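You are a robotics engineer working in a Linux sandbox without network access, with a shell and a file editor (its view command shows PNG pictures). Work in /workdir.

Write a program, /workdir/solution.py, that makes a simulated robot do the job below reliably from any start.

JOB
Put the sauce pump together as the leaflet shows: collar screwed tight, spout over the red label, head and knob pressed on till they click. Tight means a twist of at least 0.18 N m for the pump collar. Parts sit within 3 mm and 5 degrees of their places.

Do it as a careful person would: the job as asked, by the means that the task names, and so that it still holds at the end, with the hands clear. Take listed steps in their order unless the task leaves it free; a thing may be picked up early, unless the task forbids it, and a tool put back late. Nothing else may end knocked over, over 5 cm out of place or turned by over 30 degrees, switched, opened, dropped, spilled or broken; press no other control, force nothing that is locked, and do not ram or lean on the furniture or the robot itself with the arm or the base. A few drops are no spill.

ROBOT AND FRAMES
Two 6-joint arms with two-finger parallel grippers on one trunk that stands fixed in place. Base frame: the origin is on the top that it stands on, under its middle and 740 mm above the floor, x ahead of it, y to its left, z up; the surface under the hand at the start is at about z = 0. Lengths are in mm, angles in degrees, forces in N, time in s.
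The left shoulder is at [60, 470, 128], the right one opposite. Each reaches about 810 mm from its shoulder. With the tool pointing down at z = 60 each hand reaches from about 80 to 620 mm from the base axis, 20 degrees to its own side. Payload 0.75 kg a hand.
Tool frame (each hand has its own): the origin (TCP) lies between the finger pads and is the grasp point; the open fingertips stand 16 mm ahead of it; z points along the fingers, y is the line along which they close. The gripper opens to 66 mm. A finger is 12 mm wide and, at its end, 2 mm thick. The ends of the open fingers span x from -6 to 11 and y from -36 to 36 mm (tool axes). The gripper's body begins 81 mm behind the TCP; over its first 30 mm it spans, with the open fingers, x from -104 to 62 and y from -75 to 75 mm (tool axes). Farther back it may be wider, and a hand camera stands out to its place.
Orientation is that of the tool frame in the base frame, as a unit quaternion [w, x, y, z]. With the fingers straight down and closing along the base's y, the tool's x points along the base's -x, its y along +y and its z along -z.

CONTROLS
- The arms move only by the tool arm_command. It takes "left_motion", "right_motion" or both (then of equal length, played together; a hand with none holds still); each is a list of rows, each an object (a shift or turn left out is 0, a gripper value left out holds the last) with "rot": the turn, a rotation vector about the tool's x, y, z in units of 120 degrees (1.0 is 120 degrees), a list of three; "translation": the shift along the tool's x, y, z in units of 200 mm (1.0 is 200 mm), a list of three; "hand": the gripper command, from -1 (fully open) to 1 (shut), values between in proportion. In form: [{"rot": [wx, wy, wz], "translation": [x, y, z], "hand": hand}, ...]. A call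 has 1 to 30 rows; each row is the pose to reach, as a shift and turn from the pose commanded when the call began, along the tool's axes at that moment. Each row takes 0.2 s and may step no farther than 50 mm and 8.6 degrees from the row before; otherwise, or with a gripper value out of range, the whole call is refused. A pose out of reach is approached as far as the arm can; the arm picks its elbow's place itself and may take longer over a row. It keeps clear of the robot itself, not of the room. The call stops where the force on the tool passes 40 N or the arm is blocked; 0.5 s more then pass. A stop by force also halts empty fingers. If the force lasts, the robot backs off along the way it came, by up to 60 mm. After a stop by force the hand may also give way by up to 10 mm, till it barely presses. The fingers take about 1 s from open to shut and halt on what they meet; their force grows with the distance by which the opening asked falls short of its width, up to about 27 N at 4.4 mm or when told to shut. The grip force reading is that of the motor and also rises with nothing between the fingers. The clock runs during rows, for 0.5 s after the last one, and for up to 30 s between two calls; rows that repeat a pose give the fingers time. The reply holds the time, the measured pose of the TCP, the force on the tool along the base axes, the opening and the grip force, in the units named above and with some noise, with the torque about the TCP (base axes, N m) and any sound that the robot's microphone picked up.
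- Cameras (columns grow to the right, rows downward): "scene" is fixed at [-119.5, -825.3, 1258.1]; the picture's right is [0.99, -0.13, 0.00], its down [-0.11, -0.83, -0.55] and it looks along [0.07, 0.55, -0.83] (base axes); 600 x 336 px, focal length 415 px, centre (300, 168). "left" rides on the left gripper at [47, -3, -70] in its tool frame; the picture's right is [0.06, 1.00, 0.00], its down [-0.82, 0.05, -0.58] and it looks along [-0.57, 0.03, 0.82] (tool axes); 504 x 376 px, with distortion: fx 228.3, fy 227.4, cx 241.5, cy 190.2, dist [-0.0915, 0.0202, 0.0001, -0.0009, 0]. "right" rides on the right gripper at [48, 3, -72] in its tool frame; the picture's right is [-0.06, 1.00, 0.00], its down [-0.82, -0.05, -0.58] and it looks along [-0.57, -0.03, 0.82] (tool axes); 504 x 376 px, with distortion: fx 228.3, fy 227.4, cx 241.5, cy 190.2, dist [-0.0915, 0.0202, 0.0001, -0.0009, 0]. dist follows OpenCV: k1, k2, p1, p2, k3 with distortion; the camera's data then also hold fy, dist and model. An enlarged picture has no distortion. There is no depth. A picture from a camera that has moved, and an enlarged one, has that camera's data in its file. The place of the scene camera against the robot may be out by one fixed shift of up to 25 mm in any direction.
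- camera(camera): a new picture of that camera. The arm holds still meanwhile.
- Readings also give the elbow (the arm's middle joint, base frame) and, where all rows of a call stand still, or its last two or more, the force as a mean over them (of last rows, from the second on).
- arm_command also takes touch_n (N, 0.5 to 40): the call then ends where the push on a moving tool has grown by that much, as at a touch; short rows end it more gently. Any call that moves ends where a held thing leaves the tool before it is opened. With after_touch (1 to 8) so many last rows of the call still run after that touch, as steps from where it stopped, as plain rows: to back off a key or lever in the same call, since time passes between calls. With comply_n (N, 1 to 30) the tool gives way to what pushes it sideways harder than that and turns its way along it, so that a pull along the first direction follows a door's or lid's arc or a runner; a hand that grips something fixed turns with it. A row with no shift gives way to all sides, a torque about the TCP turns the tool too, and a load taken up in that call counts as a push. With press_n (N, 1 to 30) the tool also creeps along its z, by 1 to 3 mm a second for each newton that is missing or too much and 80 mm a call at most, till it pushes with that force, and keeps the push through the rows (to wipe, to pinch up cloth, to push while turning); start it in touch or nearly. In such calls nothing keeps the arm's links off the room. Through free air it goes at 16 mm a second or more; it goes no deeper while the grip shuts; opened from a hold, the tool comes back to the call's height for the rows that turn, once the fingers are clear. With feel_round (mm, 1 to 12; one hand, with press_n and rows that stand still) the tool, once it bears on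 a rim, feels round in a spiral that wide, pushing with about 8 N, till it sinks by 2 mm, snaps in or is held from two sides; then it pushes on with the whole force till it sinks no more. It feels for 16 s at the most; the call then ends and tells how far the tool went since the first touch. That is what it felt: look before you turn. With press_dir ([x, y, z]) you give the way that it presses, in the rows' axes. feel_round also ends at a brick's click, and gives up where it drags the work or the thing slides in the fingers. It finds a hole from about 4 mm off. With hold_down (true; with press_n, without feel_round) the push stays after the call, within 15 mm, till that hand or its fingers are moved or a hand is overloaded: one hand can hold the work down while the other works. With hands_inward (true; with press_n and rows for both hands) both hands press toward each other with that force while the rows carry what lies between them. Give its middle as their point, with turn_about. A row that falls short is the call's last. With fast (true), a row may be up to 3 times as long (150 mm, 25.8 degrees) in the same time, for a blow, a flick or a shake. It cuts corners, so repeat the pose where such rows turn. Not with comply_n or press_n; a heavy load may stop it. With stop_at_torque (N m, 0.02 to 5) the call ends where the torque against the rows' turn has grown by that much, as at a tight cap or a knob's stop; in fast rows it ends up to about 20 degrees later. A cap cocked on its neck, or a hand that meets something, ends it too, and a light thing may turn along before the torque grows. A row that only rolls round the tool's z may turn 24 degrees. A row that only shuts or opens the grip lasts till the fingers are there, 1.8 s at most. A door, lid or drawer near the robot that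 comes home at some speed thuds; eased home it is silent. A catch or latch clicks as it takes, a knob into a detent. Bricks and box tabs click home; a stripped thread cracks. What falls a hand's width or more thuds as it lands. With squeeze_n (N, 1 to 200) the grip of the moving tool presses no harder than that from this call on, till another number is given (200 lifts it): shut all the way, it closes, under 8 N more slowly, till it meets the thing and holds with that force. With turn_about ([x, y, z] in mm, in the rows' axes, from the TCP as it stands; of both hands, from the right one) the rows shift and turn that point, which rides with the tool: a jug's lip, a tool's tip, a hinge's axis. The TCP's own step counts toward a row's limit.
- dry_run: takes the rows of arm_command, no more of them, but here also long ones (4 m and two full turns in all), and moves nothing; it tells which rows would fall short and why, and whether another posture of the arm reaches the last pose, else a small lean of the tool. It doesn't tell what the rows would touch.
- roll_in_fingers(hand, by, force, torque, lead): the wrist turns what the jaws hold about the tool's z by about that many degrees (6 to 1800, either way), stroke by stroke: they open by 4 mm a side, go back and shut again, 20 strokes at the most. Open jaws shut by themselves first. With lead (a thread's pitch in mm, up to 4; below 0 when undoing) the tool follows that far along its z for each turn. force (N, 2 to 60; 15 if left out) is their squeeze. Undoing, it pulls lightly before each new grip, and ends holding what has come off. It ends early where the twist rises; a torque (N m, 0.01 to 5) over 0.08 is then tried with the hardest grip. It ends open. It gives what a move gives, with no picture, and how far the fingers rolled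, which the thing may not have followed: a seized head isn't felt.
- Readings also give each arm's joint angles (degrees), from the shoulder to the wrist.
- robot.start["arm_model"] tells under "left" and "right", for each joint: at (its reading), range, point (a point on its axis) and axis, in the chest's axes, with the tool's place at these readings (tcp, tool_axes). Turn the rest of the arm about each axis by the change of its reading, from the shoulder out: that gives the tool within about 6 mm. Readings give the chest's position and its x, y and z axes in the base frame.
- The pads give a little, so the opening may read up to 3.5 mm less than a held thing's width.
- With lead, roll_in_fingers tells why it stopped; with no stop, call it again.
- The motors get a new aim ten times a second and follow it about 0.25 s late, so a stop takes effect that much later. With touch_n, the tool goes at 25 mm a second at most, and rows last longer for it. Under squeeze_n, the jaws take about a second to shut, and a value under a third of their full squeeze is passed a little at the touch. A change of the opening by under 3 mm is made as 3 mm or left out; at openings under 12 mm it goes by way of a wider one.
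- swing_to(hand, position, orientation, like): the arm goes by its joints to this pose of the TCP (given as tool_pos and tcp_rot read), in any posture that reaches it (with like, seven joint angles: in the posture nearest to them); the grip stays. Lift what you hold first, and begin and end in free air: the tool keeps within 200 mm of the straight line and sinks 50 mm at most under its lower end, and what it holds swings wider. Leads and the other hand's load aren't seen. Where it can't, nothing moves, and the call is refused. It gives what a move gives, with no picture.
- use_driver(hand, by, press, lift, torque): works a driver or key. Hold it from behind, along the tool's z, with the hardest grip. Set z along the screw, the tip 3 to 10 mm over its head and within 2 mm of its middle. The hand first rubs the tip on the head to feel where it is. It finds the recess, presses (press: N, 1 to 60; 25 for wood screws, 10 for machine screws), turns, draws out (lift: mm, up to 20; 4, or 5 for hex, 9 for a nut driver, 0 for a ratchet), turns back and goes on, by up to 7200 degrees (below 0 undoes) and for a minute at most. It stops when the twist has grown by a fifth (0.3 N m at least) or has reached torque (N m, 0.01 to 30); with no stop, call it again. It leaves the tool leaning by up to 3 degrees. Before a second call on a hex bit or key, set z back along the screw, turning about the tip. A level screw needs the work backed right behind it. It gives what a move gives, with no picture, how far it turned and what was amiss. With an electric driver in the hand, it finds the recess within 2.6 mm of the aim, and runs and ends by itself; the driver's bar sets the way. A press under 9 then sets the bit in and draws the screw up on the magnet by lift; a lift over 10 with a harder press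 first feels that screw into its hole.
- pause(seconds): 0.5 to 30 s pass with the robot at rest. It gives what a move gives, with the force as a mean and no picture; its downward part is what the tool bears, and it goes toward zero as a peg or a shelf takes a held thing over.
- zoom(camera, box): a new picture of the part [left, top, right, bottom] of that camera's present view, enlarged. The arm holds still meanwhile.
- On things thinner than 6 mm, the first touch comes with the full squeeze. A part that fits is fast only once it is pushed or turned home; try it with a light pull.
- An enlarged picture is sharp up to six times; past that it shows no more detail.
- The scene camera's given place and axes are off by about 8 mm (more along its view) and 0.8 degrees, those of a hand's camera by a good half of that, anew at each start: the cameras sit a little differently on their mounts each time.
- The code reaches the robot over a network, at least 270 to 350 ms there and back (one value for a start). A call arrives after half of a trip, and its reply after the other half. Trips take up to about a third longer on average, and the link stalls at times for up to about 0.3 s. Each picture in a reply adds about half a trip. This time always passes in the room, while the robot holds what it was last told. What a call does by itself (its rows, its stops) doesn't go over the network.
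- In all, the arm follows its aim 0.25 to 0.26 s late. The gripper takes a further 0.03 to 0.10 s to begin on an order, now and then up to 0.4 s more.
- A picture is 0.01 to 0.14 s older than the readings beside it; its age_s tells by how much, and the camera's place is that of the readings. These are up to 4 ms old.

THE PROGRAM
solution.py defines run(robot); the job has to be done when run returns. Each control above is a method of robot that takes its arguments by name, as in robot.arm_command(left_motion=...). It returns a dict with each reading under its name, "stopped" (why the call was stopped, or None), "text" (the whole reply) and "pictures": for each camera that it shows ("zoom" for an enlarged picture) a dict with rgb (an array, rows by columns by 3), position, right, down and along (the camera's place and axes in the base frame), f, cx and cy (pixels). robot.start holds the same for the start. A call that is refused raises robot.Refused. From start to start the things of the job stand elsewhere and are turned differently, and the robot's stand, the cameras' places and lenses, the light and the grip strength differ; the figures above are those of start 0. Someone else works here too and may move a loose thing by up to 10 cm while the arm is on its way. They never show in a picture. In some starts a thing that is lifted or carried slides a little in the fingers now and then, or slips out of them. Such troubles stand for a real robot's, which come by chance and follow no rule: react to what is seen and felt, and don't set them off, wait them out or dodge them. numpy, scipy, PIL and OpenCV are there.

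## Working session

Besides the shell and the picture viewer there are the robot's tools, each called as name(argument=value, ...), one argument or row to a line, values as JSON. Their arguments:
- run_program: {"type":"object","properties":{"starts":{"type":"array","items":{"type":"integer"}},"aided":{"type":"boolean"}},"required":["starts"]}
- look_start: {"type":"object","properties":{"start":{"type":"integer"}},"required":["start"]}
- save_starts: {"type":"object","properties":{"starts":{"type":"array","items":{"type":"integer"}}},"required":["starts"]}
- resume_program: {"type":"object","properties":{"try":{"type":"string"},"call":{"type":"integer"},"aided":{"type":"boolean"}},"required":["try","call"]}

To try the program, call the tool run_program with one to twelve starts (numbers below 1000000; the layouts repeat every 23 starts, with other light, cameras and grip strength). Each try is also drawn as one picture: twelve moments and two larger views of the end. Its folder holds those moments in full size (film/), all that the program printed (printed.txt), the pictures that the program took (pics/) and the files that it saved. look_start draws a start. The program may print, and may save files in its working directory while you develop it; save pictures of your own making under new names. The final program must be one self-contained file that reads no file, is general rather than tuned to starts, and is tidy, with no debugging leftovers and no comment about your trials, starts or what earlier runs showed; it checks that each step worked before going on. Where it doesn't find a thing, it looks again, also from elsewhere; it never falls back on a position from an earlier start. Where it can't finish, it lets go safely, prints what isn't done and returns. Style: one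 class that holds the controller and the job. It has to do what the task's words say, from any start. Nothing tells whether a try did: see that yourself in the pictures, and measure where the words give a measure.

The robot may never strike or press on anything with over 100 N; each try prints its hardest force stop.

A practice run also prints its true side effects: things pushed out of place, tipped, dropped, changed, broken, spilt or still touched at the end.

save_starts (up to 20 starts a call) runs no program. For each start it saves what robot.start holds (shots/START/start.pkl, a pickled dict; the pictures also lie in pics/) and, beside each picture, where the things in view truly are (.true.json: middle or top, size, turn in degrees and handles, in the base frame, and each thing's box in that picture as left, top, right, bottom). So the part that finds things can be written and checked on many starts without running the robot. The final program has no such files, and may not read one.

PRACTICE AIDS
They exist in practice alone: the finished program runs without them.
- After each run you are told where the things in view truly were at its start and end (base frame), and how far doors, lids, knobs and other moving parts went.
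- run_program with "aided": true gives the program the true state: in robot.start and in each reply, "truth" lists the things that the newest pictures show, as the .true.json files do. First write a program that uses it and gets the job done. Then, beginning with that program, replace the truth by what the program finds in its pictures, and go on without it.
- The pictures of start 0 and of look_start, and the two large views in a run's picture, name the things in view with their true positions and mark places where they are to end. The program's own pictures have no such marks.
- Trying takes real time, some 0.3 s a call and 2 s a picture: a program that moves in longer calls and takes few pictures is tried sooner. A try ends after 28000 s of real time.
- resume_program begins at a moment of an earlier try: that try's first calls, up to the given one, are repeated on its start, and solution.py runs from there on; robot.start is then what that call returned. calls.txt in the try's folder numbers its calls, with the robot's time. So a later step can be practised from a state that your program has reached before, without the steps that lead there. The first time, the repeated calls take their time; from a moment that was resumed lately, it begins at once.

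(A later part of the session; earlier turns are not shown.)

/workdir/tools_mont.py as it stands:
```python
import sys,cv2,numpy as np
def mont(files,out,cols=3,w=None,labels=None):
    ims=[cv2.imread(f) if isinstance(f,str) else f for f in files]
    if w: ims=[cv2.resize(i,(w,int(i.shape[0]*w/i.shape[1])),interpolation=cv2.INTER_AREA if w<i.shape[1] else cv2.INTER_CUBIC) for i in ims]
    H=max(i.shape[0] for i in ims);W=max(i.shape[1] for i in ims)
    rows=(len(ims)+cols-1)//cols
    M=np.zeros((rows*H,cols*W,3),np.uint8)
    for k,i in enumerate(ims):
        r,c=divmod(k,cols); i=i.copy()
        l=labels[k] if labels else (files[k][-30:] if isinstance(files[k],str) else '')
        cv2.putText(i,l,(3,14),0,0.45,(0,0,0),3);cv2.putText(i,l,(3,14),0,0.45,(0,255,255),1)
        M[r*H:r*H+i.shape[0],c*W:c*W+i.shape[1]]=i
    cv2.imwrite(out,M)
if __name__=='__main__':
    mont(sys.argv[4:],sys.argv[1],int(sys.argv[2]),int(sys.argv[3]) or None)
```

View /workdir/tmp/m1.png

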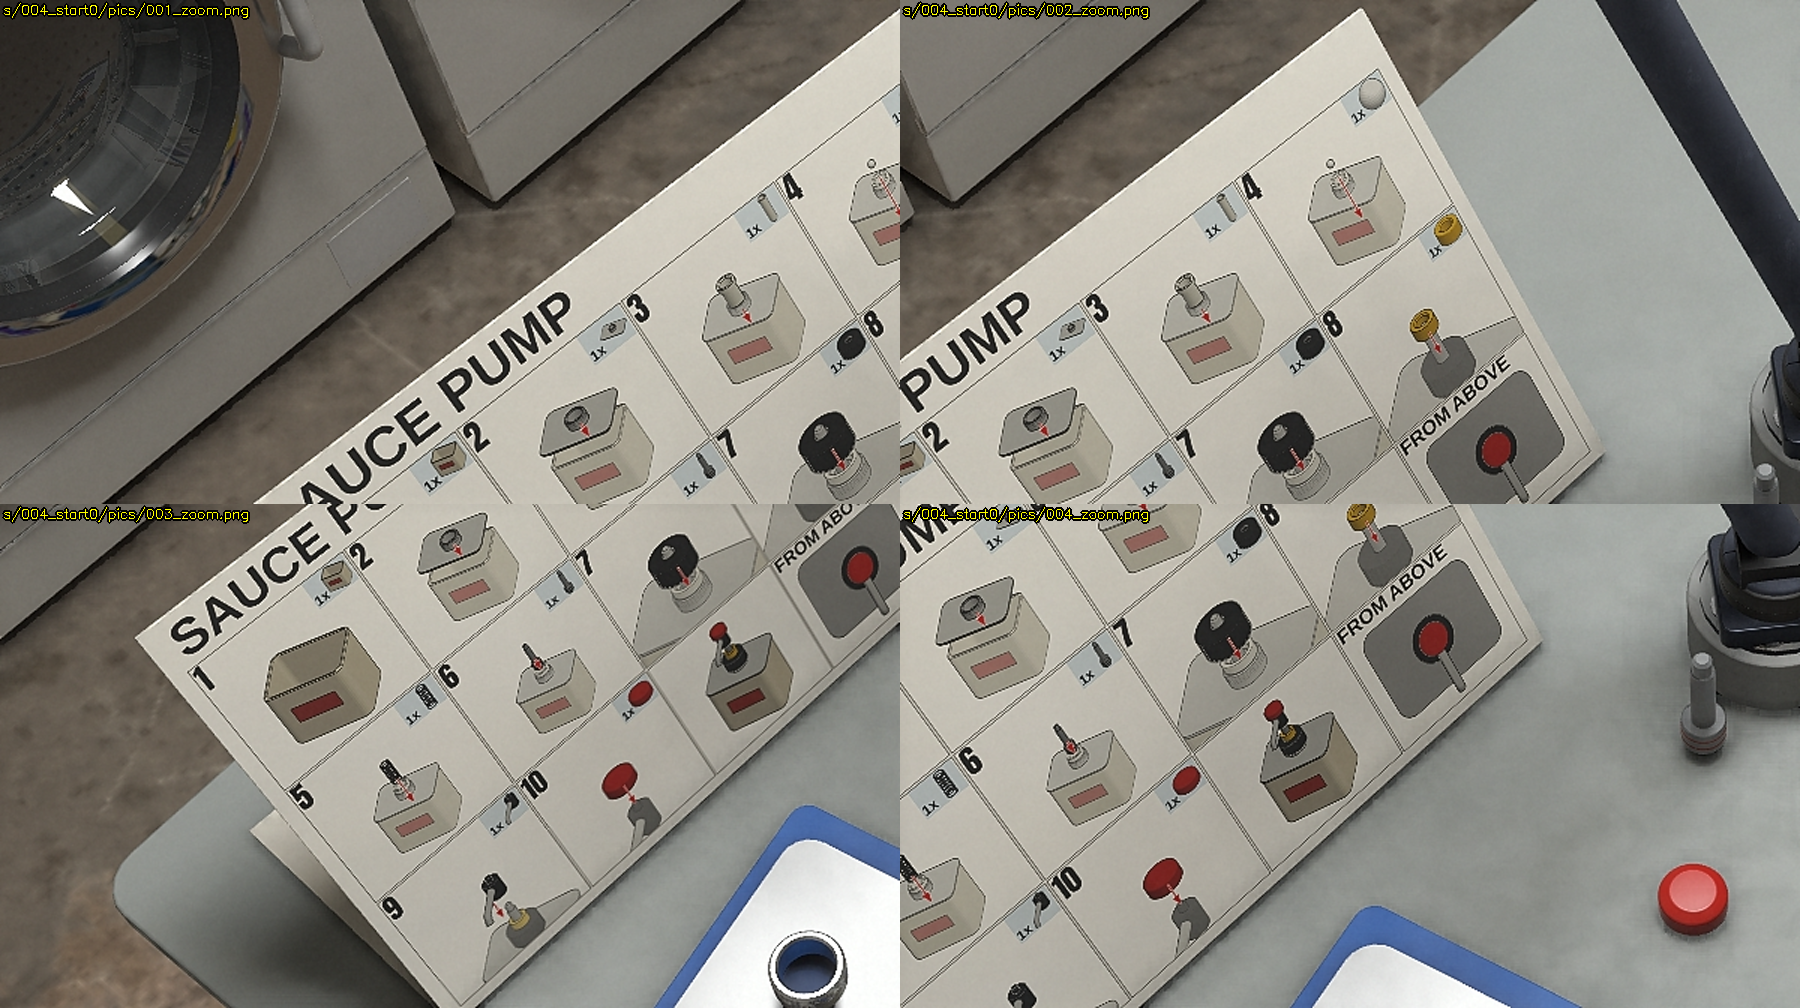

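```bash
cd /workdir
cat > solution.py <<'E'
import os,time,sys
import numpy as np
def run(robot):
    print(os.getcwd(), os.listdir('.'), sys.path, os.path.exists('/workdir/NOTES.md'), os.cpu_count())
    print(robot.start['truth'])
    def show(r):
        print({k:v for k,v in r.items() if k not in('pictures','truth','text')}); print(r['text']); print(list(r['pictures'])); print()
    t=time.time()
    r=robot.arm_command(left_motion=[{'translation':[0,0,0]}]); show(r); print(time.time()-t)
    t=time.time()
    r=robot.swing_to(hand='left',position=[280,200,120],orientation=[0,0,1,0]); show(r); print(time.time()-t)
    t=time.time()
    r=robot.pause(seconds=1); show(r); print(time.time()-t)
    t=time.time()
    r=robot.camera(camera='left'); show(r); print(time.time()-t)
    t=time.time()
    r=robot.dry_run(left_motion=[{'translation':[0,-1,0]},{'translation':[0,-2,0]},{'translation':[1.4,-1,0]}]); show(r); print(time.time()-t)
    pic=robot.start['pictures']['scene']
    for th in robot.start['truth'] if isinstance(robot.start['truth'],list) else robot.start['truth']['things']:
        if 'size' not in th: continue
        d=np.array(th['centre'])-pic['position']; z=d@pic['along']
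        u=pic['cx']+pic['f']*(d@pic['right'])/z; v=pic['cy']+pic['f']*(d@pic['down'])/z
        h=max(28,0.6*max(th['size'])*pic['f']/z)
        t=time.time()
        try:
            r=robot.zoom(camera='scene',box=[u-h,v-h,u+h,v+h]); print(th['name'],r['text'],time.time()-t)
        except robot.Refused as e: print(th['name'],e)
E
```

```text
(no output)
```

run_program(
  starts=[12],
  aided=true,
)

```text
start 12: the program ran to its end; ended at 11 s after 16 calls; force stops 0; side effects: none; picture: runs/005_start12/film.png
truly, at the start (base frame, mm): sauce crock middle [185.0, 7.0, 60.0], turned 45.0 degrees; crock lid middle [-132.0, -192.0, 23.0], turned 10.0 degrees; pump cylinder middle [364.0, 10.0, 17.0], turned -133.0 degrees; valve ball middle [360.0, 158.0, 16.0], turned -148.0 degrees; pump spring middle [375.0, 318.0, 31.0], turned -34.0 degrees; pump piston middle [63.0, 108.0, 43.0], turned -158.0 degrees; portion ring middle [239.0, 144.0, 15.0], turned 43.0 degrees; pump collar middle [117.0, -321.0, 13.0], turned 27.0 degrees; spout head middle [346.0, 190.0, 28.0], turned 43.0 degrees; pump knob middle [272.0, -155.0, 9.0], turned -118.0 degrees; glass cloth middle [397.0, 453.0, 24.0], its own corners [[373.0, 357.0, 13.0], [314.0, 478.0, 1.0], [406.0, 472.0, 58.0], [549.0, 420.0, 2.0]], 25% lying open; blue peg board middle [284.0, 186.0, 27.0], turned 43.0 degrees
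truly, at the end (base frame, mm): sauce crock middle [185.0, 7.0, 60.0], turned 45.0 degrees; crock lid middle [-132.0, -192.0, 23.0], turned 10.0 degrees; pump cylinder middle [364.0, 10.0, 17.0], turned -133.0 degrees; valve ball middle [360.0, 158.0, 16.0], turned -148.0 degrees; pump spring middle [375.0, 318.0, 31.0], turned -34.0 degrees; pump piston middle [63.0, 108.0, 43.0], turned -158.0 degrees; portion ring middle [239.0, 144.0, 15.0], turned 43.0 degrees; pump collar middle [117.0, -321.0, 13.0], turned 27.0 degrees; spout head middle [346.0, 190.0, 28.0], turned 43.0 degrees; pump knob middle [272.0, -155.0, 9.0], turned -118.0 degrees; blue peg board middle [284.0, 186.0, 27.0], turned 43.0 degrees; glass cloth middle [397.0, 453.0, 24.0], its own corners [[373.0, 357.0, 13.0], [314.0, 478.0, 1.0], [406.0, 472.0, 58.0], [549.0, 420.0, 2.0]], 25% lying open
0.02, 0.08, -0.06], 'right_finger_gap': 66.0, 'right_gripper_force': 0.0, 'right_joint angles': [-0.1, -19.1, 0.0, 91.1, 0.1, 108.9, -0.3], 'right_elbow': [17.9, -470.0, 431.0], 'chest position': [0.0, -0.2, 128.2], 'chest axes': [[1.0, 0.0, 0.0], [0.0, 1.0, 0.0], [0.0, 0.0, 1.0]]}
clock: 4.7
left_tool_pos: [280.3, 201.5, 118.0]
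left_tcp_rot: [-0.003, 0.002, 1.0, 0.003]
left_ft_force: [1.1, -0.8, 3.0]
left_mean force: [1.24, -0.21, 3.18]
left_wrist_torque: [0.09, 0.07, -0.09]
left_finger_gap: 66.0
left_gripper_force: 0.0
left_joint angles: [50.6, 1.8, 0.0, 109.3, 0.1, 69.3, 50.4]
left_elbow: [104.1, 417.0, 426.1]
right_tool_pos: [300.4, -470.1, 324.3]
right_tcp_rot: [-0.007, -0.003, 1.0, 0.001]
right_ft_force: [0.5, 0.4, -0.5]
right_mean force: [0.39, 0.52, 0.54]
right_wrist_torque: [-0.02, 0.08, -0.06]
right_finger_gap: 66.0
right_gripper_force: 0.0
right_joint angles: [-0.1, -19.1, 0.0, 91.1, 0.1, 108.9, -0.3]
right_elbow: [17.9, -470.0, 431.0]
chest position: [0.0, -0.2, 128.2]
chest axes: [[1.0, 0.0, 0.0], [0.0, 1.0, 0.0], [0.0, 0.0, 1.0]]
[]

1.1848573684692383
{'stopped': None, 'taken': ''}
taken
['left']

0.7257084846496582
{'stopped': None, 'left hand would fall short': 'row 2, 3 (row 2: the arm is stretched; short by 140.0 mm and 0.0 degrees; no clear posture reaches the last pose from here; it does with the tool turned by [0.0, 30.0, 0.0] degrees about the base axes)'}
left hand would fall short: row 2, 3 (row 2: the arm is stretched; short by 140.0 mm and 0.0 degrees; no clear posture reaches the last pose from here; it does with the tool turned by [0.0, 30.0, 0.0] degrees about the base axes)
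[]

0.46687817573547363
sauce crock 4.38 times; it has an f, cx and cy of its own 0.5041754245758057
crock lid 5.39 times; it has an f, cx and cy of its own 0.5479779243469238
pump cylinder 4.67 times; it has an f, cx and cy of its own 0.5410492420196533
valve ball 6.00 times; it has an f, cx and cy of its own 0.5409049987792969
pump spring 6.00 times; it has an f, cx and cy of its own 0.5826599597930908
pump piston 6.00 times; it has an f, cx and cy of its own 0.544853687286377
portion ring 6.00 times; it has an f, cx and cy of its own 0.5601391792297363
pump collar 6.00 times; it has an f, cx and cy of its own 0.5597043037414551
spout head 6.00 times; it has an f, cx and cy of its own 0.574660062789917
pump knob 6.00 times; it has an f, cx and cy of its own 0.5647222995758057
blue peg board 2.65 times; it has an f, cx and cy of its own 0.681678295135498
```

```bash
cd /workdir; head -c 300 runs/005_start12/printed.txt; echo; grep -n -v "^{" runs/005_start12/printed.txt | sed -n 3,60p | cut -c1-250; cat runs/005_start12/calls.txt; ls runs/005_start12/pics/*.png; python3 tools_mont.py tmp/m1.png 3 0 runs/005_start12/pics/*zoom.png
```

```text
4:clock: 0.9
5:left_tool_pos: [356.5, 454.7, 278.2]
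6:left_tcp_rot: [-0.01, 0.001, 1.0, 0.001]
7:left_ft_force: [1.7, -0.9, 2.4]
8:left_mean force: [2.37, -0.51, 1.7]
9:left_wrist_torque: [0.03, 0.11, 0.04]
10:left_finger_gap: 66.0
11:left_gripper_force: 0.2
12:left_joint angles: [3.0, -10.5, 0.0, 92.0, 0.0, 99.6, 2.9]
13:left_elbow: [63.8, 470.2, 434.0]
14:right_tool_pos: [300.4, -470.1, 324.3]
15:right_tcp_rot: [-0.007, -0.003, 1.0, 0.001]
16:right_ft_force: [0.8, 0.9, 0.7]
17:right_mean force: [0.61, 0.34, 0.51]
18:right_wrist_torque: [-0.06, 0.09, -0.05]
19:right_finger_gap: 66.0
20:right_gripper_force: 0.2
21:right_joint angles: [0.0, -19.1, 0.0, 91.1, 0.1, 108.9, -0.3]
22:right_elbow: [17.9, -470.0, 431.0]
23:left joints allow a turn about the tool's z of: [170.0, -170.0]
24:chest position: [0.0, -0.2, 128.2]
25:chest axes: [[1.0, 0.0, 0.0], [0.0, 1.0, 0.0], [0.0, 0.0, 1.0]]
26:[]
27:
28:0.654700756072998
30:clock: 2.9
31:left_tool_pos: [280.5, 201.4, 118.5]
32:left_tcp_rot: [-0.003, 0.002, 1.0, 0.003]
33:left_ft_force: [1.2, -1.0, 3.1]
34:left_wrist_torque: [0.09, 0.04, -0.12]
35:left_finger_gap: 66.0
36:left_gripper_force: 0.1
37:left_joint angles: [50.6, 1.8, 0.0, 109.3, 0.1, 69.3, 50.3]
38:left_elbow: [104.1, 417.0, 426.1]
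39:right_tool_pos: [300.4, -470.1, 324.3]
40:right_tcp_rot: [-0.007, -0.003, 1.0, 0.001]
41:right_ft_force: [0.9, 0.6, 0.9]
42:right_wrist_torque: [-0.06, 0.07, -0.08]
43:right_finger_gap: 66.0
44:right_gripper_force: 0.1
45:right_joint angles: [-0.1, -19.1, 0.0, 91.1, 0.1, 108.9, -0.3]
46:right_elbow: [17.9, -470.0, 431.0]
47:chest position: [0.0, -0.2, 128.2]
48:chest axes: [[1.0, 0.0, 0.0], [0.0, 1.0, 0.0], [0.0, 0.0, 1.0]]
49:[]
50:
51:1.494809865951538
53:clock: 4.7
54:left_tool_pos: [280.3, 201.5, 118.0]
55:left_tcp_rot: [-0.003, 0.002, 1.0, 0.003]
56:left_ft_force: [1.1, -0.8, 3.0]
57:left_mean force: [1.24, -0.21, 3.18]
58:left_wrist_torque: [0.09, 0.07, -0.09]
59:left_finger_gap: 66.0
60:left_gripper_force: 0.0
61:left_joint angles: [50.6, 1.8, 0.0, 109.3, 0.1, 69.3, 50.4]
62:left_elbow: [104.1, 417.0, 426.1]
63:right_tool_pos: [300.4, -470.1, 324.3]
1 0.9 s arm_command
2 2.9 s swing_to
3 4.7 s pause
4 5.0 s camera
5 5.5 s dry_run
6 5.9 s zoom
7 6.4 s zoom
8 6.9 s zoom
9 7.4 s zoom
10 7.9 s zoom
11 8.4 s zoom
12 8.9 s zoom
13 9.4 s zoom
14 9.9 s zoom
15 10.4 s zoom
16 10.9 s zoom
runs/005_start12/pics/000_left.png
runs/005_start12/pics/000_right.png
runs/005_start12/pics/000_scene.png
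runs/005_start12/pics/004_left.png
runs/005_start12/pics/007_zoom.png
runs/005_start12/pics/008_zoom.png
runs/005_start12/pics/009_zoom.png
runs/005_start12/pics/010_zoom.png
runs/005_start12/pics/011_zoom.png
runs/005_start12/pics/012_zoom.png
runs/005_start12/pics/013_zoom.png
runs/005_start12/pics/014_zoom.png
runs/005_start12/pics/015_zoom.png
runs/005_start12/pics/016_zoom.png
runs/005_start12/pics/018_zoom.png
```

View /workdir/tmp/m1.png

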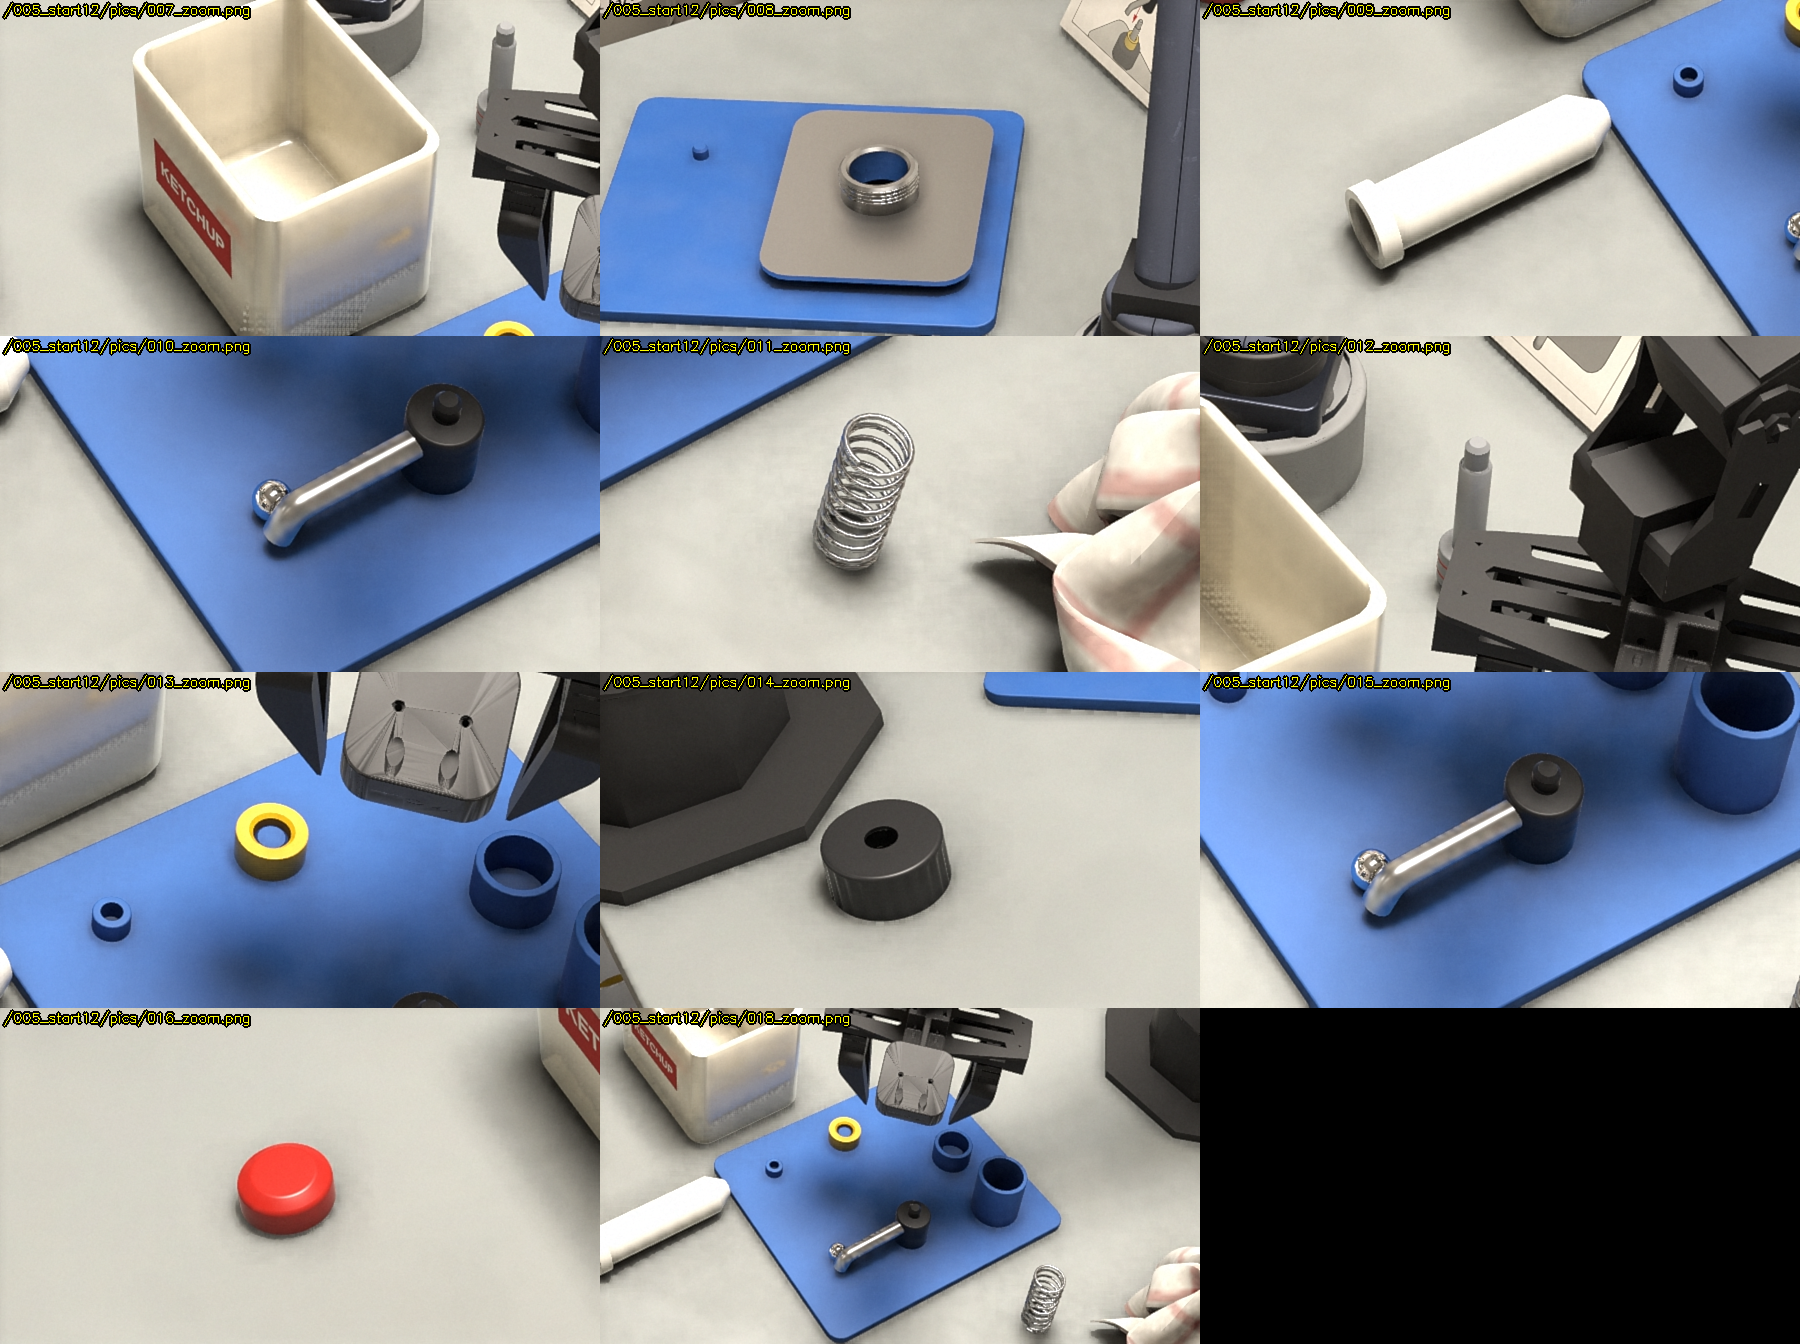

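```bash
cd /workdir; mkdir -p dev
cat > dev/kin.py <<'E'
import numpy as np
from scipy.spatial.transform import Rotation as Rot
def rv(v): return Rot.from_rotvec(np.radians(v)).as_matrix()
def pose(R,p):
    T=np.eye(4);T[:3,:3]=R;T[:3,3]=p;return T
def quat2R(q): return Rot.from_quat([q[1],q[2],q[3],q[0]]).as_matrix()
def R2quat(R):
    x,y,z,w=Rot.from_matrix(R).as_quat(); return [w,x,y,z]
def Rz(a): return rv([0,0,a])
def Ry(a): return rv([0,a,0])
def Rx(a): return rv([a,0,0])
DOWN=np.diag([-1.,1,-1])
SG={'left':-1,'right':1}
def frames(hand,q):
    s=SG[hand]
    T=pose(Rz(s*q[0]),[60,-s*470,128]); out=[T]
    T=T@pose(Ry(q[1]),[0,0,0]); out.append(T)
    T=T@pose(Ry(q[2]),[59.55,0,300]); out.append(T)
    T=T@pose(Rz(s*q[3]),[0,0,300]); out.append(T)
    T=T@pose(Ry(q[4]),[0,0,0]); out.append(T)
    T=T@pose(Rz(s*q[5]),[0,0,200]); out.append(T)
    return out
def fk(hand,q): return frames(hand,q)[-1]
def q6(r,hand):
    q=r[hand+'_joint angles']; return np.array(q[:2]+q[3:])
def ik(hand,T):
    s=SG[hand]; w=T[:3,3]-200*T[:3,2]-[60,-s*470,128]
    a=np.degrees(np.arctan2(w[1],w[0])); r=np.hypot(w[0],w[1]); d=np.hypot(r,w[2]); L=np.hypot(59.55,300)
    c=(d*d-L*L-300*300)/(2*L*300)
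    if abs(c)>1: return []
    e=np.degrees(np.arccos(c)); b=np.degrees(np.arctan2(r,w[2])-np.arctan2(300*np.sin(np.radians(e)),L+300*c))
    off=np.degrees(np.arctan2(59.55,300))
    M=(Rz(a)@Ry(b+e)).T@T[:3,:3]
    x,y,z=Rot.from_matrix(M).as_euler('ZYZ',degrees=True)
    wrap=lambda v:(v+180)%360-180
    return [np.array([s*a,b-off,e+off,s*x,y,s*z]),np.array([s*a,b-off,e+off,wrap(s*x+180),-y,wrap(s*z+180)])]
LO=np.array([-175,-104,2,-175,-105,-175]);HI=np.array([175,70,178,175,126,175])
def read(r,hand): return pose(quat2R(r[hand+'_tcp_rot']),r[hand+'_tool_pos'])
def tool(yaw,pitch=0,roll=0):
    "heading yaw, fingers leaning outward by pitch, rolled about own z"
    return Rz(yaw)@Ry(-pitch)@DOWN@Rz(roll)
def rows(T0,T1,step=40,astep=7,hand=None,hold=0):
    D=np.linalg.inv(T0)@T1; w=np.degrees(Rot.from_matrix(D[:3,:3]).as_rotvec())
    n=max(1,int(np.ceil(max(np.linalg.norm(D[:3,3])/step,np.linalg.norm(w)/astep))))
    out=[]
    for i in list(range(1,n+1))+[n]*hold:
        row={'translation':(D[:3,3]*i/n/200).tolist(),'rot':(w*i/n/120).tolist()}
        if hand is not None: row['hand']=hand
        out.append(row)
    return out
def project(pic,P):
    d=np.asarray(P,float)-pic['position']; z=d@pic['along']; x=d@pic['right']/z; y=d@pic['down']/z
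    if 'dist' in pic:
        k1,k2,p1,p2,k3=pic['dist']; r2=x*x+y*y; g=1+k1*r2+k2*r2*r2
        x,y=x*g+2*p1*x*y+p2*(r2+2*x*x),y*g+p1*(r2+2*y*y)+2*p2*x*y
    return np.stack([pic['cx']+pic['f']*x,pic['cy']+pic.get('fy',pic['f'])*y],-1),z
E
python3 - <<'E'
import sys,pickle; sys.path.insert(0,'dev')
from kin import *
np.set_printoptions(precision=2,suppress=True)
for s in [0,3,7,17]:
    d=pickle.load(open(f'shots/{s}/start.pkl','rb'))
    for h in ['left','right']:
        q=np.array(d['arm_model'][h]['at'])[[0,1,3,4,5,6]]
        T=fk(h,q); R=read(d,h)
        print(T[:3,3]-R[:3,3],np.degrees(Rot.from_matrix(T[:3,:3].T@R[:3,:3]).as_rotvec()),ik(h,R)[0]-q)
        p=d['pictures'][h]; C=pose(np.array([p['right'],p['down'],p['along']]).T,p['position']); M=np.linalg.inv(R)@C
        print('   cam',M[:3,3],M[:3,0],M[:3,2],p['f'],p['fy'],p['cx'],p['cy'],p['dist'])
E
cat > solution.py <<'E'
import sys; sys.path.insert(0,'/workdir/dev')
from kin import *
import pickle
np.set_printoptions(precision=1,suppress=True)
def run(robot):
    f=open('log.txt','w')
    def P(*a): print(*a,file=f,flush=True)
    tr=robot.start['truth']; tr=tr if isinstance(tr,list) else tr['things']
    tr={t['name']:t for t in tr}
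    h='left'
    T0=pose(tool(-50),[300,180,260])
    r=robot.swing_to(hand=h,position=T0[:3,3].tolist(),orientation=R2quat(T0[:3,:3]))
    def err(r,T):
        M=read(r,h); return M[:3,3]-T[:3,3],np.degrees(Rot.from_matrix(M[:3,:3]@T[:3,:3].T).as_rotvec()),np.array(r[h+'_ft_force']),r['clock']
    P('swing',*err(r,T0))
    C=T0.copy()
    for ax in range(3):
        for st in [1]*5+[-1]*10+[5,5,-5,-5,20,-20]:
            N=C.copy(); N[ax,3]+=st
            r=robot.arm_command(left_motion=rows(C,N)); C=N
            P(ax,st,C[:3,3]-T0[:3,3],*err(r,C),list(r['pictures']))
    r=robot.pause(seconds=3); P('pause',*err(r,C))
    for ax in range(3):
        for st in [.5]*3+[-.5]*6+[5,-5]:
            N=C.copy(); v=np.zeros(3); v[ax]=st; N[:3,:3]=rv(v)@C[:3,:3]
            r=robot.arm_command(left_motion=rows(C,N)); C=N
            P('rot',ax,st,*err(r,C))
E
```

```text
[-0.24  0.15 -0.24] [-0.02  0.02 -0.04] [ 0.03  0.07 -0.13 -0.02  0.09  0.07]
   cam [ 45.82  -3.52 -70.61] [0.06 1.   0.  ] [-0.57  0.03  0.82] 228.3 227.4 241.5 190.2 [-0.09  0.02  0.   -0.    0.  ]
[ 0.07  0.12 -0.18] [-0.01 -0.01  0.03] [ 0.   -0.07  0.08 -0.   -0.03  0.03]
   cam [ 47.54   2.24 -71.79] [-0.06  1.    0.  ] [-0.57 -0.04  0.82] 228.3 227.4 241.5 190.2 [-0.09  0.02  0.   -0.    0.  ]
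[-0.03 -0.   -0.32] [ 0.01 -0.11 -0.05] [ 0.04 -0.02 -0.03 -0.09 -0.01  0.06]
   cam [ 46.21  -2.78 -72.  ] [ 0.06  1.   -0.  ] [-0.57  0.04  0.82] 228.3 227.4 241.5 190.2 [-0.09  0.02  0.   -0.    0.  ]
[-0.31  0.22 -0.18] [-0.01 -0.11  0.06] [-0.01 -0.05  0.04 -0.08 -0.06  0.03]
   cam [ 47.46   2.84 -71.78] [-0.06  1.   -0.  ] [-0.57 -0.03  0.82] 228.3 227.4 241.5 190.2 [-0.09  0.02  0.   -0.    0.  ]
[-0.04 -0.13 -0.36] [ 0.02 -0.03 -0.05] [-0.03  0.01 -0.09  0.    0.05  0.01]
   cam [ 46.61  -2.48 -71.98] [ 0.06  1.   -0.  ] [-0.57  0.03  0.82] 228.3 227.4 241.5 190.2 [-0.09  0.02  0.   -0.    0.  ]
[-0.12  0.13 -0.2 ] [ 0.01 -0.1   0.14] [-0.03 -0.03 -0.02 -0.01 -0.05  0.11]
   cam [ 46.93   2.72 -72.05] [-0.06  1.    0.  ] [-0.57 -0.03  0.82] 228.3 227.4 241.5 190.2 [-0.09  0.02  0.   -0.    0.  ]
[-0.3   0.14 -0.31] [ 0.08 -0.05 -0.01] [-0.03  0.03 -0.09  0.05 -0.01 -0.01]
   cam [ 48.55  -2.22 -71.95] [ 0.06  1.   -0.  ] [-0.57  0.04  0.82] 228.3 227.4 241.5 190.2 [-0.09  0.02  0.   -0.    0.  ]
[-0.16 -0.13 -0.3 ] [-0.04 -0.04  0.13] [-0.    0.1  -0.25 -0.01  0.09  0.12]
   cam [ 47.54   3.33 -72.01] [-0.06  1.    0.  ] [-0.57 -0.03  0.82] 228.3 227.4 241.5 190.2 [-0.09  0.02  0.   -0.    0.  ]
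```

run_program(
  starts=[12],
  aided=true,
)

```text
start 12: the program ran to its end; ended at 107 s after 98 calls; force stops 0; side effects: none; picture: runs/006_start12/film.png
truly, at the start (base frame, mm): sauce crock middle [185.0, 7.0, 60.0], turned 45.0 degrees; crock lid middle [-132.0, -192.0, 23.0], turned 10.0 degrees; pump cylinder middle [364.0, 10.0, 17.0], turned -133.0 degrees; valve ball middle [360.0, 158.0, 16.0], turned -148.0 degrees; pump spring middle [375.0, 318.0, 31.0], turned -34.0 degrees; pump piston middle [63.0, 108.0, 43.0], turned -158.0 degrees; portion ring middle [239.0, 144.0, 15.0], turned 43.0 degrees; pump collar middle [117.0, -321.0, 13.0], turned 27.0 degrees; spout head middle [346.0, 190.0, 28.0], turned 43.0 degrees; pump knob middle [272.0, -155.0, 9.0], turned -118.0 degrees; glass cloth middle [397.0, 453.0, 24.0], its own corners [[373.0, 357.0, 13.0], [314.0, 478.0, 1.0], [406.0, 472.0, 58.0], [549.0, 420.0, 2.0]], 25% lying open; blue peg board middle [284.0, 186.0, 27.0], turned 43.0 degrees
truly, at the end (base frame, mm): sauce crock middle [185.0, 7.0, 60.0], turned 45.0 degrees; crock lid middle [-132.0, -192.0, 23.0], turned 10.0 degrees; pump cylinder middle [364.0, 10.0, 17.0], turned -133.0 degrees; valve ball middle [360.0, 158.0, 16.0], turned -148.0 degrees; pump spring middle [375.0, 318.0, 31.0], turned -34.0 degrees; pump piston middle [63.0, 108.0, 43.0], turned -158.0 degrees; portion ring middle [239.0, 144.0, 15.0], turned 43.0 degrees; pump collar middle [117.0, -321.0, 13.0], turned 27.0 degrees; spout head middle [346.0, 190.0, 28.0], turned 43.0 degrees; pump knob middle [272.0, -155.0, 9.0], turned -118.0 degrees; blue peg board middle [284.0, 186.0, 27.0], turned 43.0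 degrees; glass cloth middle [397.0, 453.0, 24.0], its own corners [[373.0, 357.0, 13.0], [314.0, 478.0, 1.0], [406.0, 472.0, 58.0], [549.0, 420.0, 2.0]], 25% lying open
```

```bash
cd /workdir; cut -c1-110 runs/006_start12/log.txt
```

```text
swing [-0.5  3.  -7. ] [0.9 0.9 0.5] [-6.1  6.2 -4.3] 1.8
0 1 [1. 0. 0.] [-1.2  2.7 -6.9] [1.  1.1 0.2] [-4.8  4.8 -3.7] 2.9 []
0 1 [2. 0. 0.] [-1.5  1.8 -7.3] [1.  1.1 0.2] [-4.8  5.  -3.9] 4.0 []
0 1 [3. 0. 0.] [-2.1  1.3 -7.6] [0.9 0.9 0.1] [-5.8  6.3 -3.4] 5.0 []
0 1 [4. 0. 0.] [-2.5  0.7 -7.8] [0.9 0.9 0. ] [-6.1  6.  -3.9] 6.0 []
0 1 [5. 0. 0.] [-3.1  0.3 -7.3] [ 0.9  0.9 -0.1] [-5.4  5.2 -4.1] 7.1 []
0 -1 [4. 0. 0.] [-2.1  0.2 -7.4] [ 0.9  0.9 -0.1] [-5.4  5.8 -4.5] 8.1 []
0 -1 [3. 0. 0.] [-1.   0.2 -7.3] [ 0.9  0.9 -0.1] [-2.1  2.  -0.9] 9.2 []
0 -1 [2. 0. 0.] [ 0.   0.2 -7.4] [ 0.9  0.9 -0.1] [ 2.1 -2.2  1.4] 10.2 []
0 -1 [1. 0. 0.] [ 1.   0.2 -7.4] [ 0.9  0.9 -0.1] [ 1.  -1.3  0.8] 11.3 []
0 -1 [0. 0. 0.] [ 1.9  0.2 -7.4] [ 0.9  0.9 -0.1] [ 0.8 -1.7  0.2] 12.3 []
0 -1 [-1.  0.  0.] [ 3.   0.1 -7.5] [ 0.9  0.8 -0.1] [ 4.9 -4.7  4. ] 13.4 []
0 -1 [-2.  0.  0.] [ 3.6  0.  -8.2] [ 0.9  0.9 -0.1] [ 5.6 -5.4  2.9] 14.4 []
0 -1 [-3.  0.  0.] [ 2.9 -0.1 -9.3] [ 1.1  1.1 -0.1] [ 7.4 -6.5  4.3] 15.5 []
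0 -1 [-4.  0.  0.] [ 3.7 -0.2 -9.3] [ 1.1  1.1 -0.1] [ 6.5 -5.8  2.9] 16.5 []
0 -1 [-5.  0.  0.] [ 3.4 -0.7 -9. ] [ 1.1  1.  -0.1] [ 6.4 -7.5  3.4] 17.6 []
0 5 [0. 0. 0.] [-1.9 -0.5 -8.9] [ 1.1  1.1 -0.1] [-2.1  1.4 -4.1] 18.6 []
0 5 [5. 0. 0.] [-2.3  0.2 -7.6] [ 0.9  0.9 -0.1] [-5.4  5.9 -4.2] 19.6 []
0 -5 [0. 0. 0.] [ 2.9  0.1 -7.6] [ 0.9  0.8 -0.1] [ 4.7 -4.1  4.2] 20.7 []
0 -5 [-5.  0.  0.] [  3.6  -0.8 -10.3] [ 1.1  1.1 -0.1] [ 5.9 -6.8  3.6] 21.8 []
0 20 [15.  0.  0.] [-2.6  1.5 -7.4] [0.8 0.9 0.1] [-6.4  6.8 -5.4] 22.8 []
0 -20 [-5.  0.  0.] [ 3.6 -2.1 -9.7] [ 1.1  1.1 -0.3] [ 6.5 -8.   3.7] 23.8 []
1 1 [-5.  1.  0.] [ 2.9 -2.1 -9.1] [ 1.1  1.1 -0.2] [ 6.3 -7.5  4.1] 24.9 []
1 1 [-5.  2.  0.] [ 2.  -2.2 -8.5] [ 1.1  1.  -0.2] [ 5.9 -6.9  4.2] 25.9 []
1 1 [-5.  3.  0.] [ 1.7 -2.6 -9.2] [ 1.1  1.1 -0.2] [ 5.7 -7.5  3.5] 27.0 []
1 1 [-5.  4.  0.] [ 1.3 -3.  -8.8] [ 1.1  1.  -0.2] [ 5.4 -7.2  4.4] 28.0 []
1 1 [-5.  5.  0.] [ 0.3 -3.  -9.5] [ 1.1  1.1 -0.2] [ 4.4 -7.   3.9] 29.1 []
1 -1 [-5.  4.  0.] [ 0.2 -1.9 -9.5] [ 1.1  1.1 -0.2] [ 2.  -3.3 -0.2] 30.1 []
1 -1 [-5.  3.  0.] [ 0.3 -0.8 -9.4] [ 1.1  1.1 -0.2] [ 0.3 -0.5 -1.3] 31.2 []
1 -1 [-5.  2.  0.] [ 0.1  0.3 -9.2] [ 1.1  1.1 -0.2] [-0.7  2.1 -3.4] 32.2 []
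1 -1 [-5.  1.  0.] [ 0.1  1.2 -9. ] [ 1.1  1.1 -0.2] [-2.1  2.8 -4. ] 33.3 []
1 -1 [-5.  0.  0.] [ 0.4  2.1 -8.6] [ 1.1  1.  -0.2] [-3.8  5.4 -4.6] 34.3 []
1 -1 [-5. -1.  0.] [ 0.4  2.5 -7.1] [ 0.9  0.9 -0.1] [-4.1  6.9 -4.9] 35.4 []
1 -1 [-5. -2.  0.] [ 0.4  3.3 -6.9] [ 0.9  0.9 -0.1] [-2.7  6.2 -4.3] 36.4 []
1 -1 [-5. -3.  0.] [ 0.4  3.2 -7.3] [ 0.9  0.9 -0.1] [-4.5  7.1 -5.2] 37.5 []
1 -1 [-5. -4.  0.] [ 0.3  3.7 -7.3] [ 0.9  0.9 -0.1] [-4.5  7.  -5. ] 38.5 []
1 -1 [-5. -5.  0.] [-0.2  3.5 -7.6] [ 0.9  0.9 -0.1] [-2.8  5.7 -3.7] 39.5 []
1 5 [-5.  0.  0.] [-0.3 -1.8 -7.6] [ 0.9  0.9 -0.1] [ 0.5 -1.9 -0.5] 40.6 []
1 5 [-5.  5.  0.] [ 0.  -2.8 -8.5] [ 1.1  1.1 -0.1] [ 4.9 -8.1  4.2] 41.6 []
1 -5 [-5.  0.  0.] [ 0.   2.1 -8.3] [ 1.1  1.  -0.1] [-3.9  5.5 -4.6] 42.7 []
1 -5 [-5. -5.  0.] [ 0.1  3.1 -7.3] [ 0.9  0.8 -0.1] [-3.7  6.8 -5.6] 43.7 []
1 20 [-5. 15.  0.] [ 0.3 -3.1 -9.1] [ 1.   1.2 -0.1] [ 5.6 -6.6  3. ] 44.8 []
1 -20 [-5. -5.  0.] [-0.7  2.9 -7.7] [ 0.9  0.9 -0.2] [-5.   5.4 -4.2] 45.8 []
2 1 [-5. -5.  1.] [-0.2  2.2 -7.7] [ 0.9  0.8 -0.2] [-5.3  6.9 -5.6] 46.9 []
2 1 [-5. -5.  2.] [-0.7  2.5 -8.2] [ 0.9  0.9 -0.1] [-3.5  6.3 -5.4] 47.9 []
2 1 [-5. -5.  3.] [-0.4  2.  -7.3] [ 0.9  0.8 -0.1] [-4.9  7.3 -5. ] 49.0 []
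2 1 [-5. -5.  4.] [-0.5  2.1 -8.2] [ 0.9  0.9 -0.1] [-3.6  5.  -4.2] 50.1 []
2 1 [-5. -5.  5.] [-0.2  1.8 -7.5] [ 0.8  0.9 -0.1] [-4.9  7.1 -5.6] 51.1 []
2 -1 [-5. -5.  4.] [-0.1  1.5 -6.5] [ 0.7  0.8 -0.2] [-3.   3.  -0.5] 52.2 []
2 -1 [-5. -5.  3.] [ 0.5  1.  -5.7] [ 0.6  0.8 -0.2] [-1.1  2.1  0.9] 53.2 []
2 -1 [-5. -5.  2.] [ 0.7  0.4 -4.8] [ 0.4  0.7 -0.2] [-1.1  0.5  0.4] 54.3 []
2 -1 [-5. -5.  1.] [ 0.8  0.3 -3.9] [ 0.4  0.7 -0.2] [0.5 0.5 1.4] 55.3 []
2 -1 [-5. -5.  0.] [ 1.1 -0.1 -3.3] [ 0.4  0.6 -0.2] [ 2.3 -1.9  3.7] 56.4 []
2 -1 [-5. -5. -1.] [ 1.  -0.1 -5.1] [ 0.4  0.7 -0.2] [ 2.3 -1.7  3.7] 57.4 []
2 -1 [-5. -5. -2.] [ 1.   0.1 -4.8] [ 0.6  0.7 -0.2] [ 2.5 -2.5  2.9] 58.5 []
2 -1 [-5. -5. -3.] [ 1.2 -0.1 -4.8] [ 0.4  0.7 -0.2] [ 2.1 -2.6  4.1] 59.5 []
2 -1 [-5. -5. -4.] [ 1.3 -0.1 -4.5] [ 0.4  0.7 -0.1] [ 3.1 -2.9  4.5] 60.5 []
2 -1 [-5. -5. -5.] [ 1.  -0.1 -4.7] [ 0.6  0.7 -0.1] [ 1.9 -3.9  3.4] 61.6 []
2 5 [-5. -5.  0.] [-0.2  1.4 -8.6] [ 1.1  0.9 -0.2] [-4.3  3.8 -4.7] 62.6 []
2 5 [-5. -5.  5.] [ 0.   1.5 -8.3] [ 0.8  1.  -0.2] [-4.8  5.9 -4.5] 63.7 []
2 -5 [-5. -5.  0.] [ 0.9  0.3 -5. ] [ 0.6  0.7 -0.1] [ 2.1 -3.   2.9] 64.7 []
2 -5 [-5. -5. -5.] [ 1.3 -0.1 -4.8] [ 0.6  0.7 -0.1] [ 2.8 -4.   3. ] 65.8 []
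2 20 [-5. -5. 15.] [-0.8  2.4 -7.6] [ 0.8  0.9 -0.2] [-5.1  7.4 -5.5] 66.8 []
2 -20 [-5. -5. -5.] [ 1.1  0.  -5.3] [ 0.6  0.8 -0.1] [ 2.7 -3.2  3.4] 67.8 []
pause [ 1.   0.  -6.4] [ 0.6  0.8 -0.1] [ 2.6 -2.   3. ] 71.7
rot 0 0.5 [ 0.5  1.1 -6.4] [ 0.5  0.8 -0.1] [-1.2  2.4 -1.5] 72.7
rot 0 0.5 [ 0.   2.  -6.6] [ 0.6  0.5 -0.2] [-3.4  5.1 -2. ] 73.8
rot 0 0.5 [ 0.   2.8 -7.5] [ 0.8  0.8 -0. ] [-3.7  7.1 -4.3] 74.8
rot 0 -0.5 [ 0.4  1.9 -7.2] [ 1.1  0.8 -0. ] [-0.4  1.7 -1.4] 75.9
rot 0 -0.5 [ 1.   1.3 -6.9] [ 1.4  0.6 -0.2] [-1.3  1.8 -0.8] 76.9
rot 0 -0.5 [ 0.4 -1.9 -7. ] [ 1.1  0.7 -0.2] [ 1.5 -4.6  3.1] 78.0
rot 0 -0.5 [ 0.7 -2.5 -8.6] [ 1.4  0.7 -0.2] [ 4.4 -6.5  3.6] 79.0
rot 0 -0.5 [ 0.5 -2.4 -9.6] [ 1.4  1.1 -0.2] [ 4.8 -7.9  4.8] 80.1
rot 0 -0.5 [ 0.3 -3.1 -9.6] [ 1.4  1.2 -0.2] [ 5.7 -8.   2.9] 81.1
rot 0 5 [-0.6  1.8 -7. ] [ 0.7  1.1 -0.2] [-4.4  7.5 -4.6] 82.2
rot 0 -5 [ 0.4 -2.7 -9.1] [ 1.7  1.  -0.1] [ 5.8 -7.2  3.4] 83.2
rot 1 0.5 [ 0.9 -2.7 -9.1] [ 1.2  0.8 -0.2] [ 3.7 -5.2  2.1] 84.4
rot 1 0.5 [-0.8 -1.6 -9.2] [1.3 0.8 0. ] [-0.4 -1.  -0.6] 85.4
rot 1 0.5 [-1.3 -1.6 -9.1] [1.2 0.8 0. ] [-1.   0.5 -0.8] 86.5
rot 1 -0.5 [-0.5 -1.6 -9. ] [1.1 1.1 0. ] [ 1.  -1.8 -0.4] 87.5
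rot 1 -0.5 [ 0.6 -1.5 -9.1] [1.  1.4 0.1] [ 2.9 -4.   2. ] 88.5
rot 1 -0.5 [ 3.1 -1.  -9.9] [1.3 1.1 0.1] [ 6.4 -6.5  3.1] 89.6
rot 1 -0.5 [ 3.3 -0.7 -9.6] [1.2 1.3 0.1] [ 5.8 -6.2  3.3] 90.6
rot 1 -0.5 [  3.6  -0.5 -10.1] [1.2 1.4 0.1] [ 6.2 -6.7  4. ] 91.7
rot 1 -0.5 [  2.9  -0.3 -10.1] [1.1 1.3 0.1] [ 5.5 -5.4  2.3] 92.7
rot 1 5 [-2.   0.9 -7.1] [1.1 0.5 0.1] [-5.1  4.9 -4.3] 93.8
rot 1 -5 [ 1.8 -1.9 -9.3] [ 1.   1.5 -0. ] [ 6.8 -7.2  3.3] 94.9
rot 2 0.5 [ 2.7 -0.6 -9.8] [ 1.1  0.9 -0.2] [ 6.8 -6.9  2.4] 95.9
rot 2 0.5 [ 2.6 -0.6 -9.8] [ 1.   1.  -0.4] [ 4.6 -5.1  2.8] 97.0
rot 2 0.5 [ 2.5 -0.6 -9.7] [ 1.   1.  -0.3] [ 3.4 -3.3 -0.2] 98.0
rot 2 -0.5 [ 1.4  0.7 -9.7] [1.5 1.3 0.4] [-0.3  0.6 -2. ] 99.2
rot 2 -0.5 [ 2.4  0.  -9.5] [1.3 1.  0.5] [ 1.3 -0.9  0.4] 100.4
rot 2 -0.5 [ 2.3 -0.1 -9.5] [1.2 1.  0.7] [ 0.7 -2.1  0.2] 101.4
rot 2 -0.5 [ 2.1 -0.2 -9.4] [1.3 1.  0.5] [ 2.9 -4.   0.8] 102.5
rot 2 -0.5 [ 2.  -0.2 -9.4] [1.3 1.  0.4] [ 1.8 -4.9  0.8] 103.6
rot 2 -0.5 [ 1.6 -0.1 -9.3] [1.3 0.9 0.2] [ 2.8 -4.8  2.5] 104.6
rot 2 5 [ 1.6 -0.1 -9.3] [ 1.1  1.1 -0.5] [ 3.3 -3.2  2.2] 105.6
rot 2 -5 [ 1.4 -0.6 -9.3] [1.1 1.  0.3] [ 2.9 -3.9  1.4] 106.7
```

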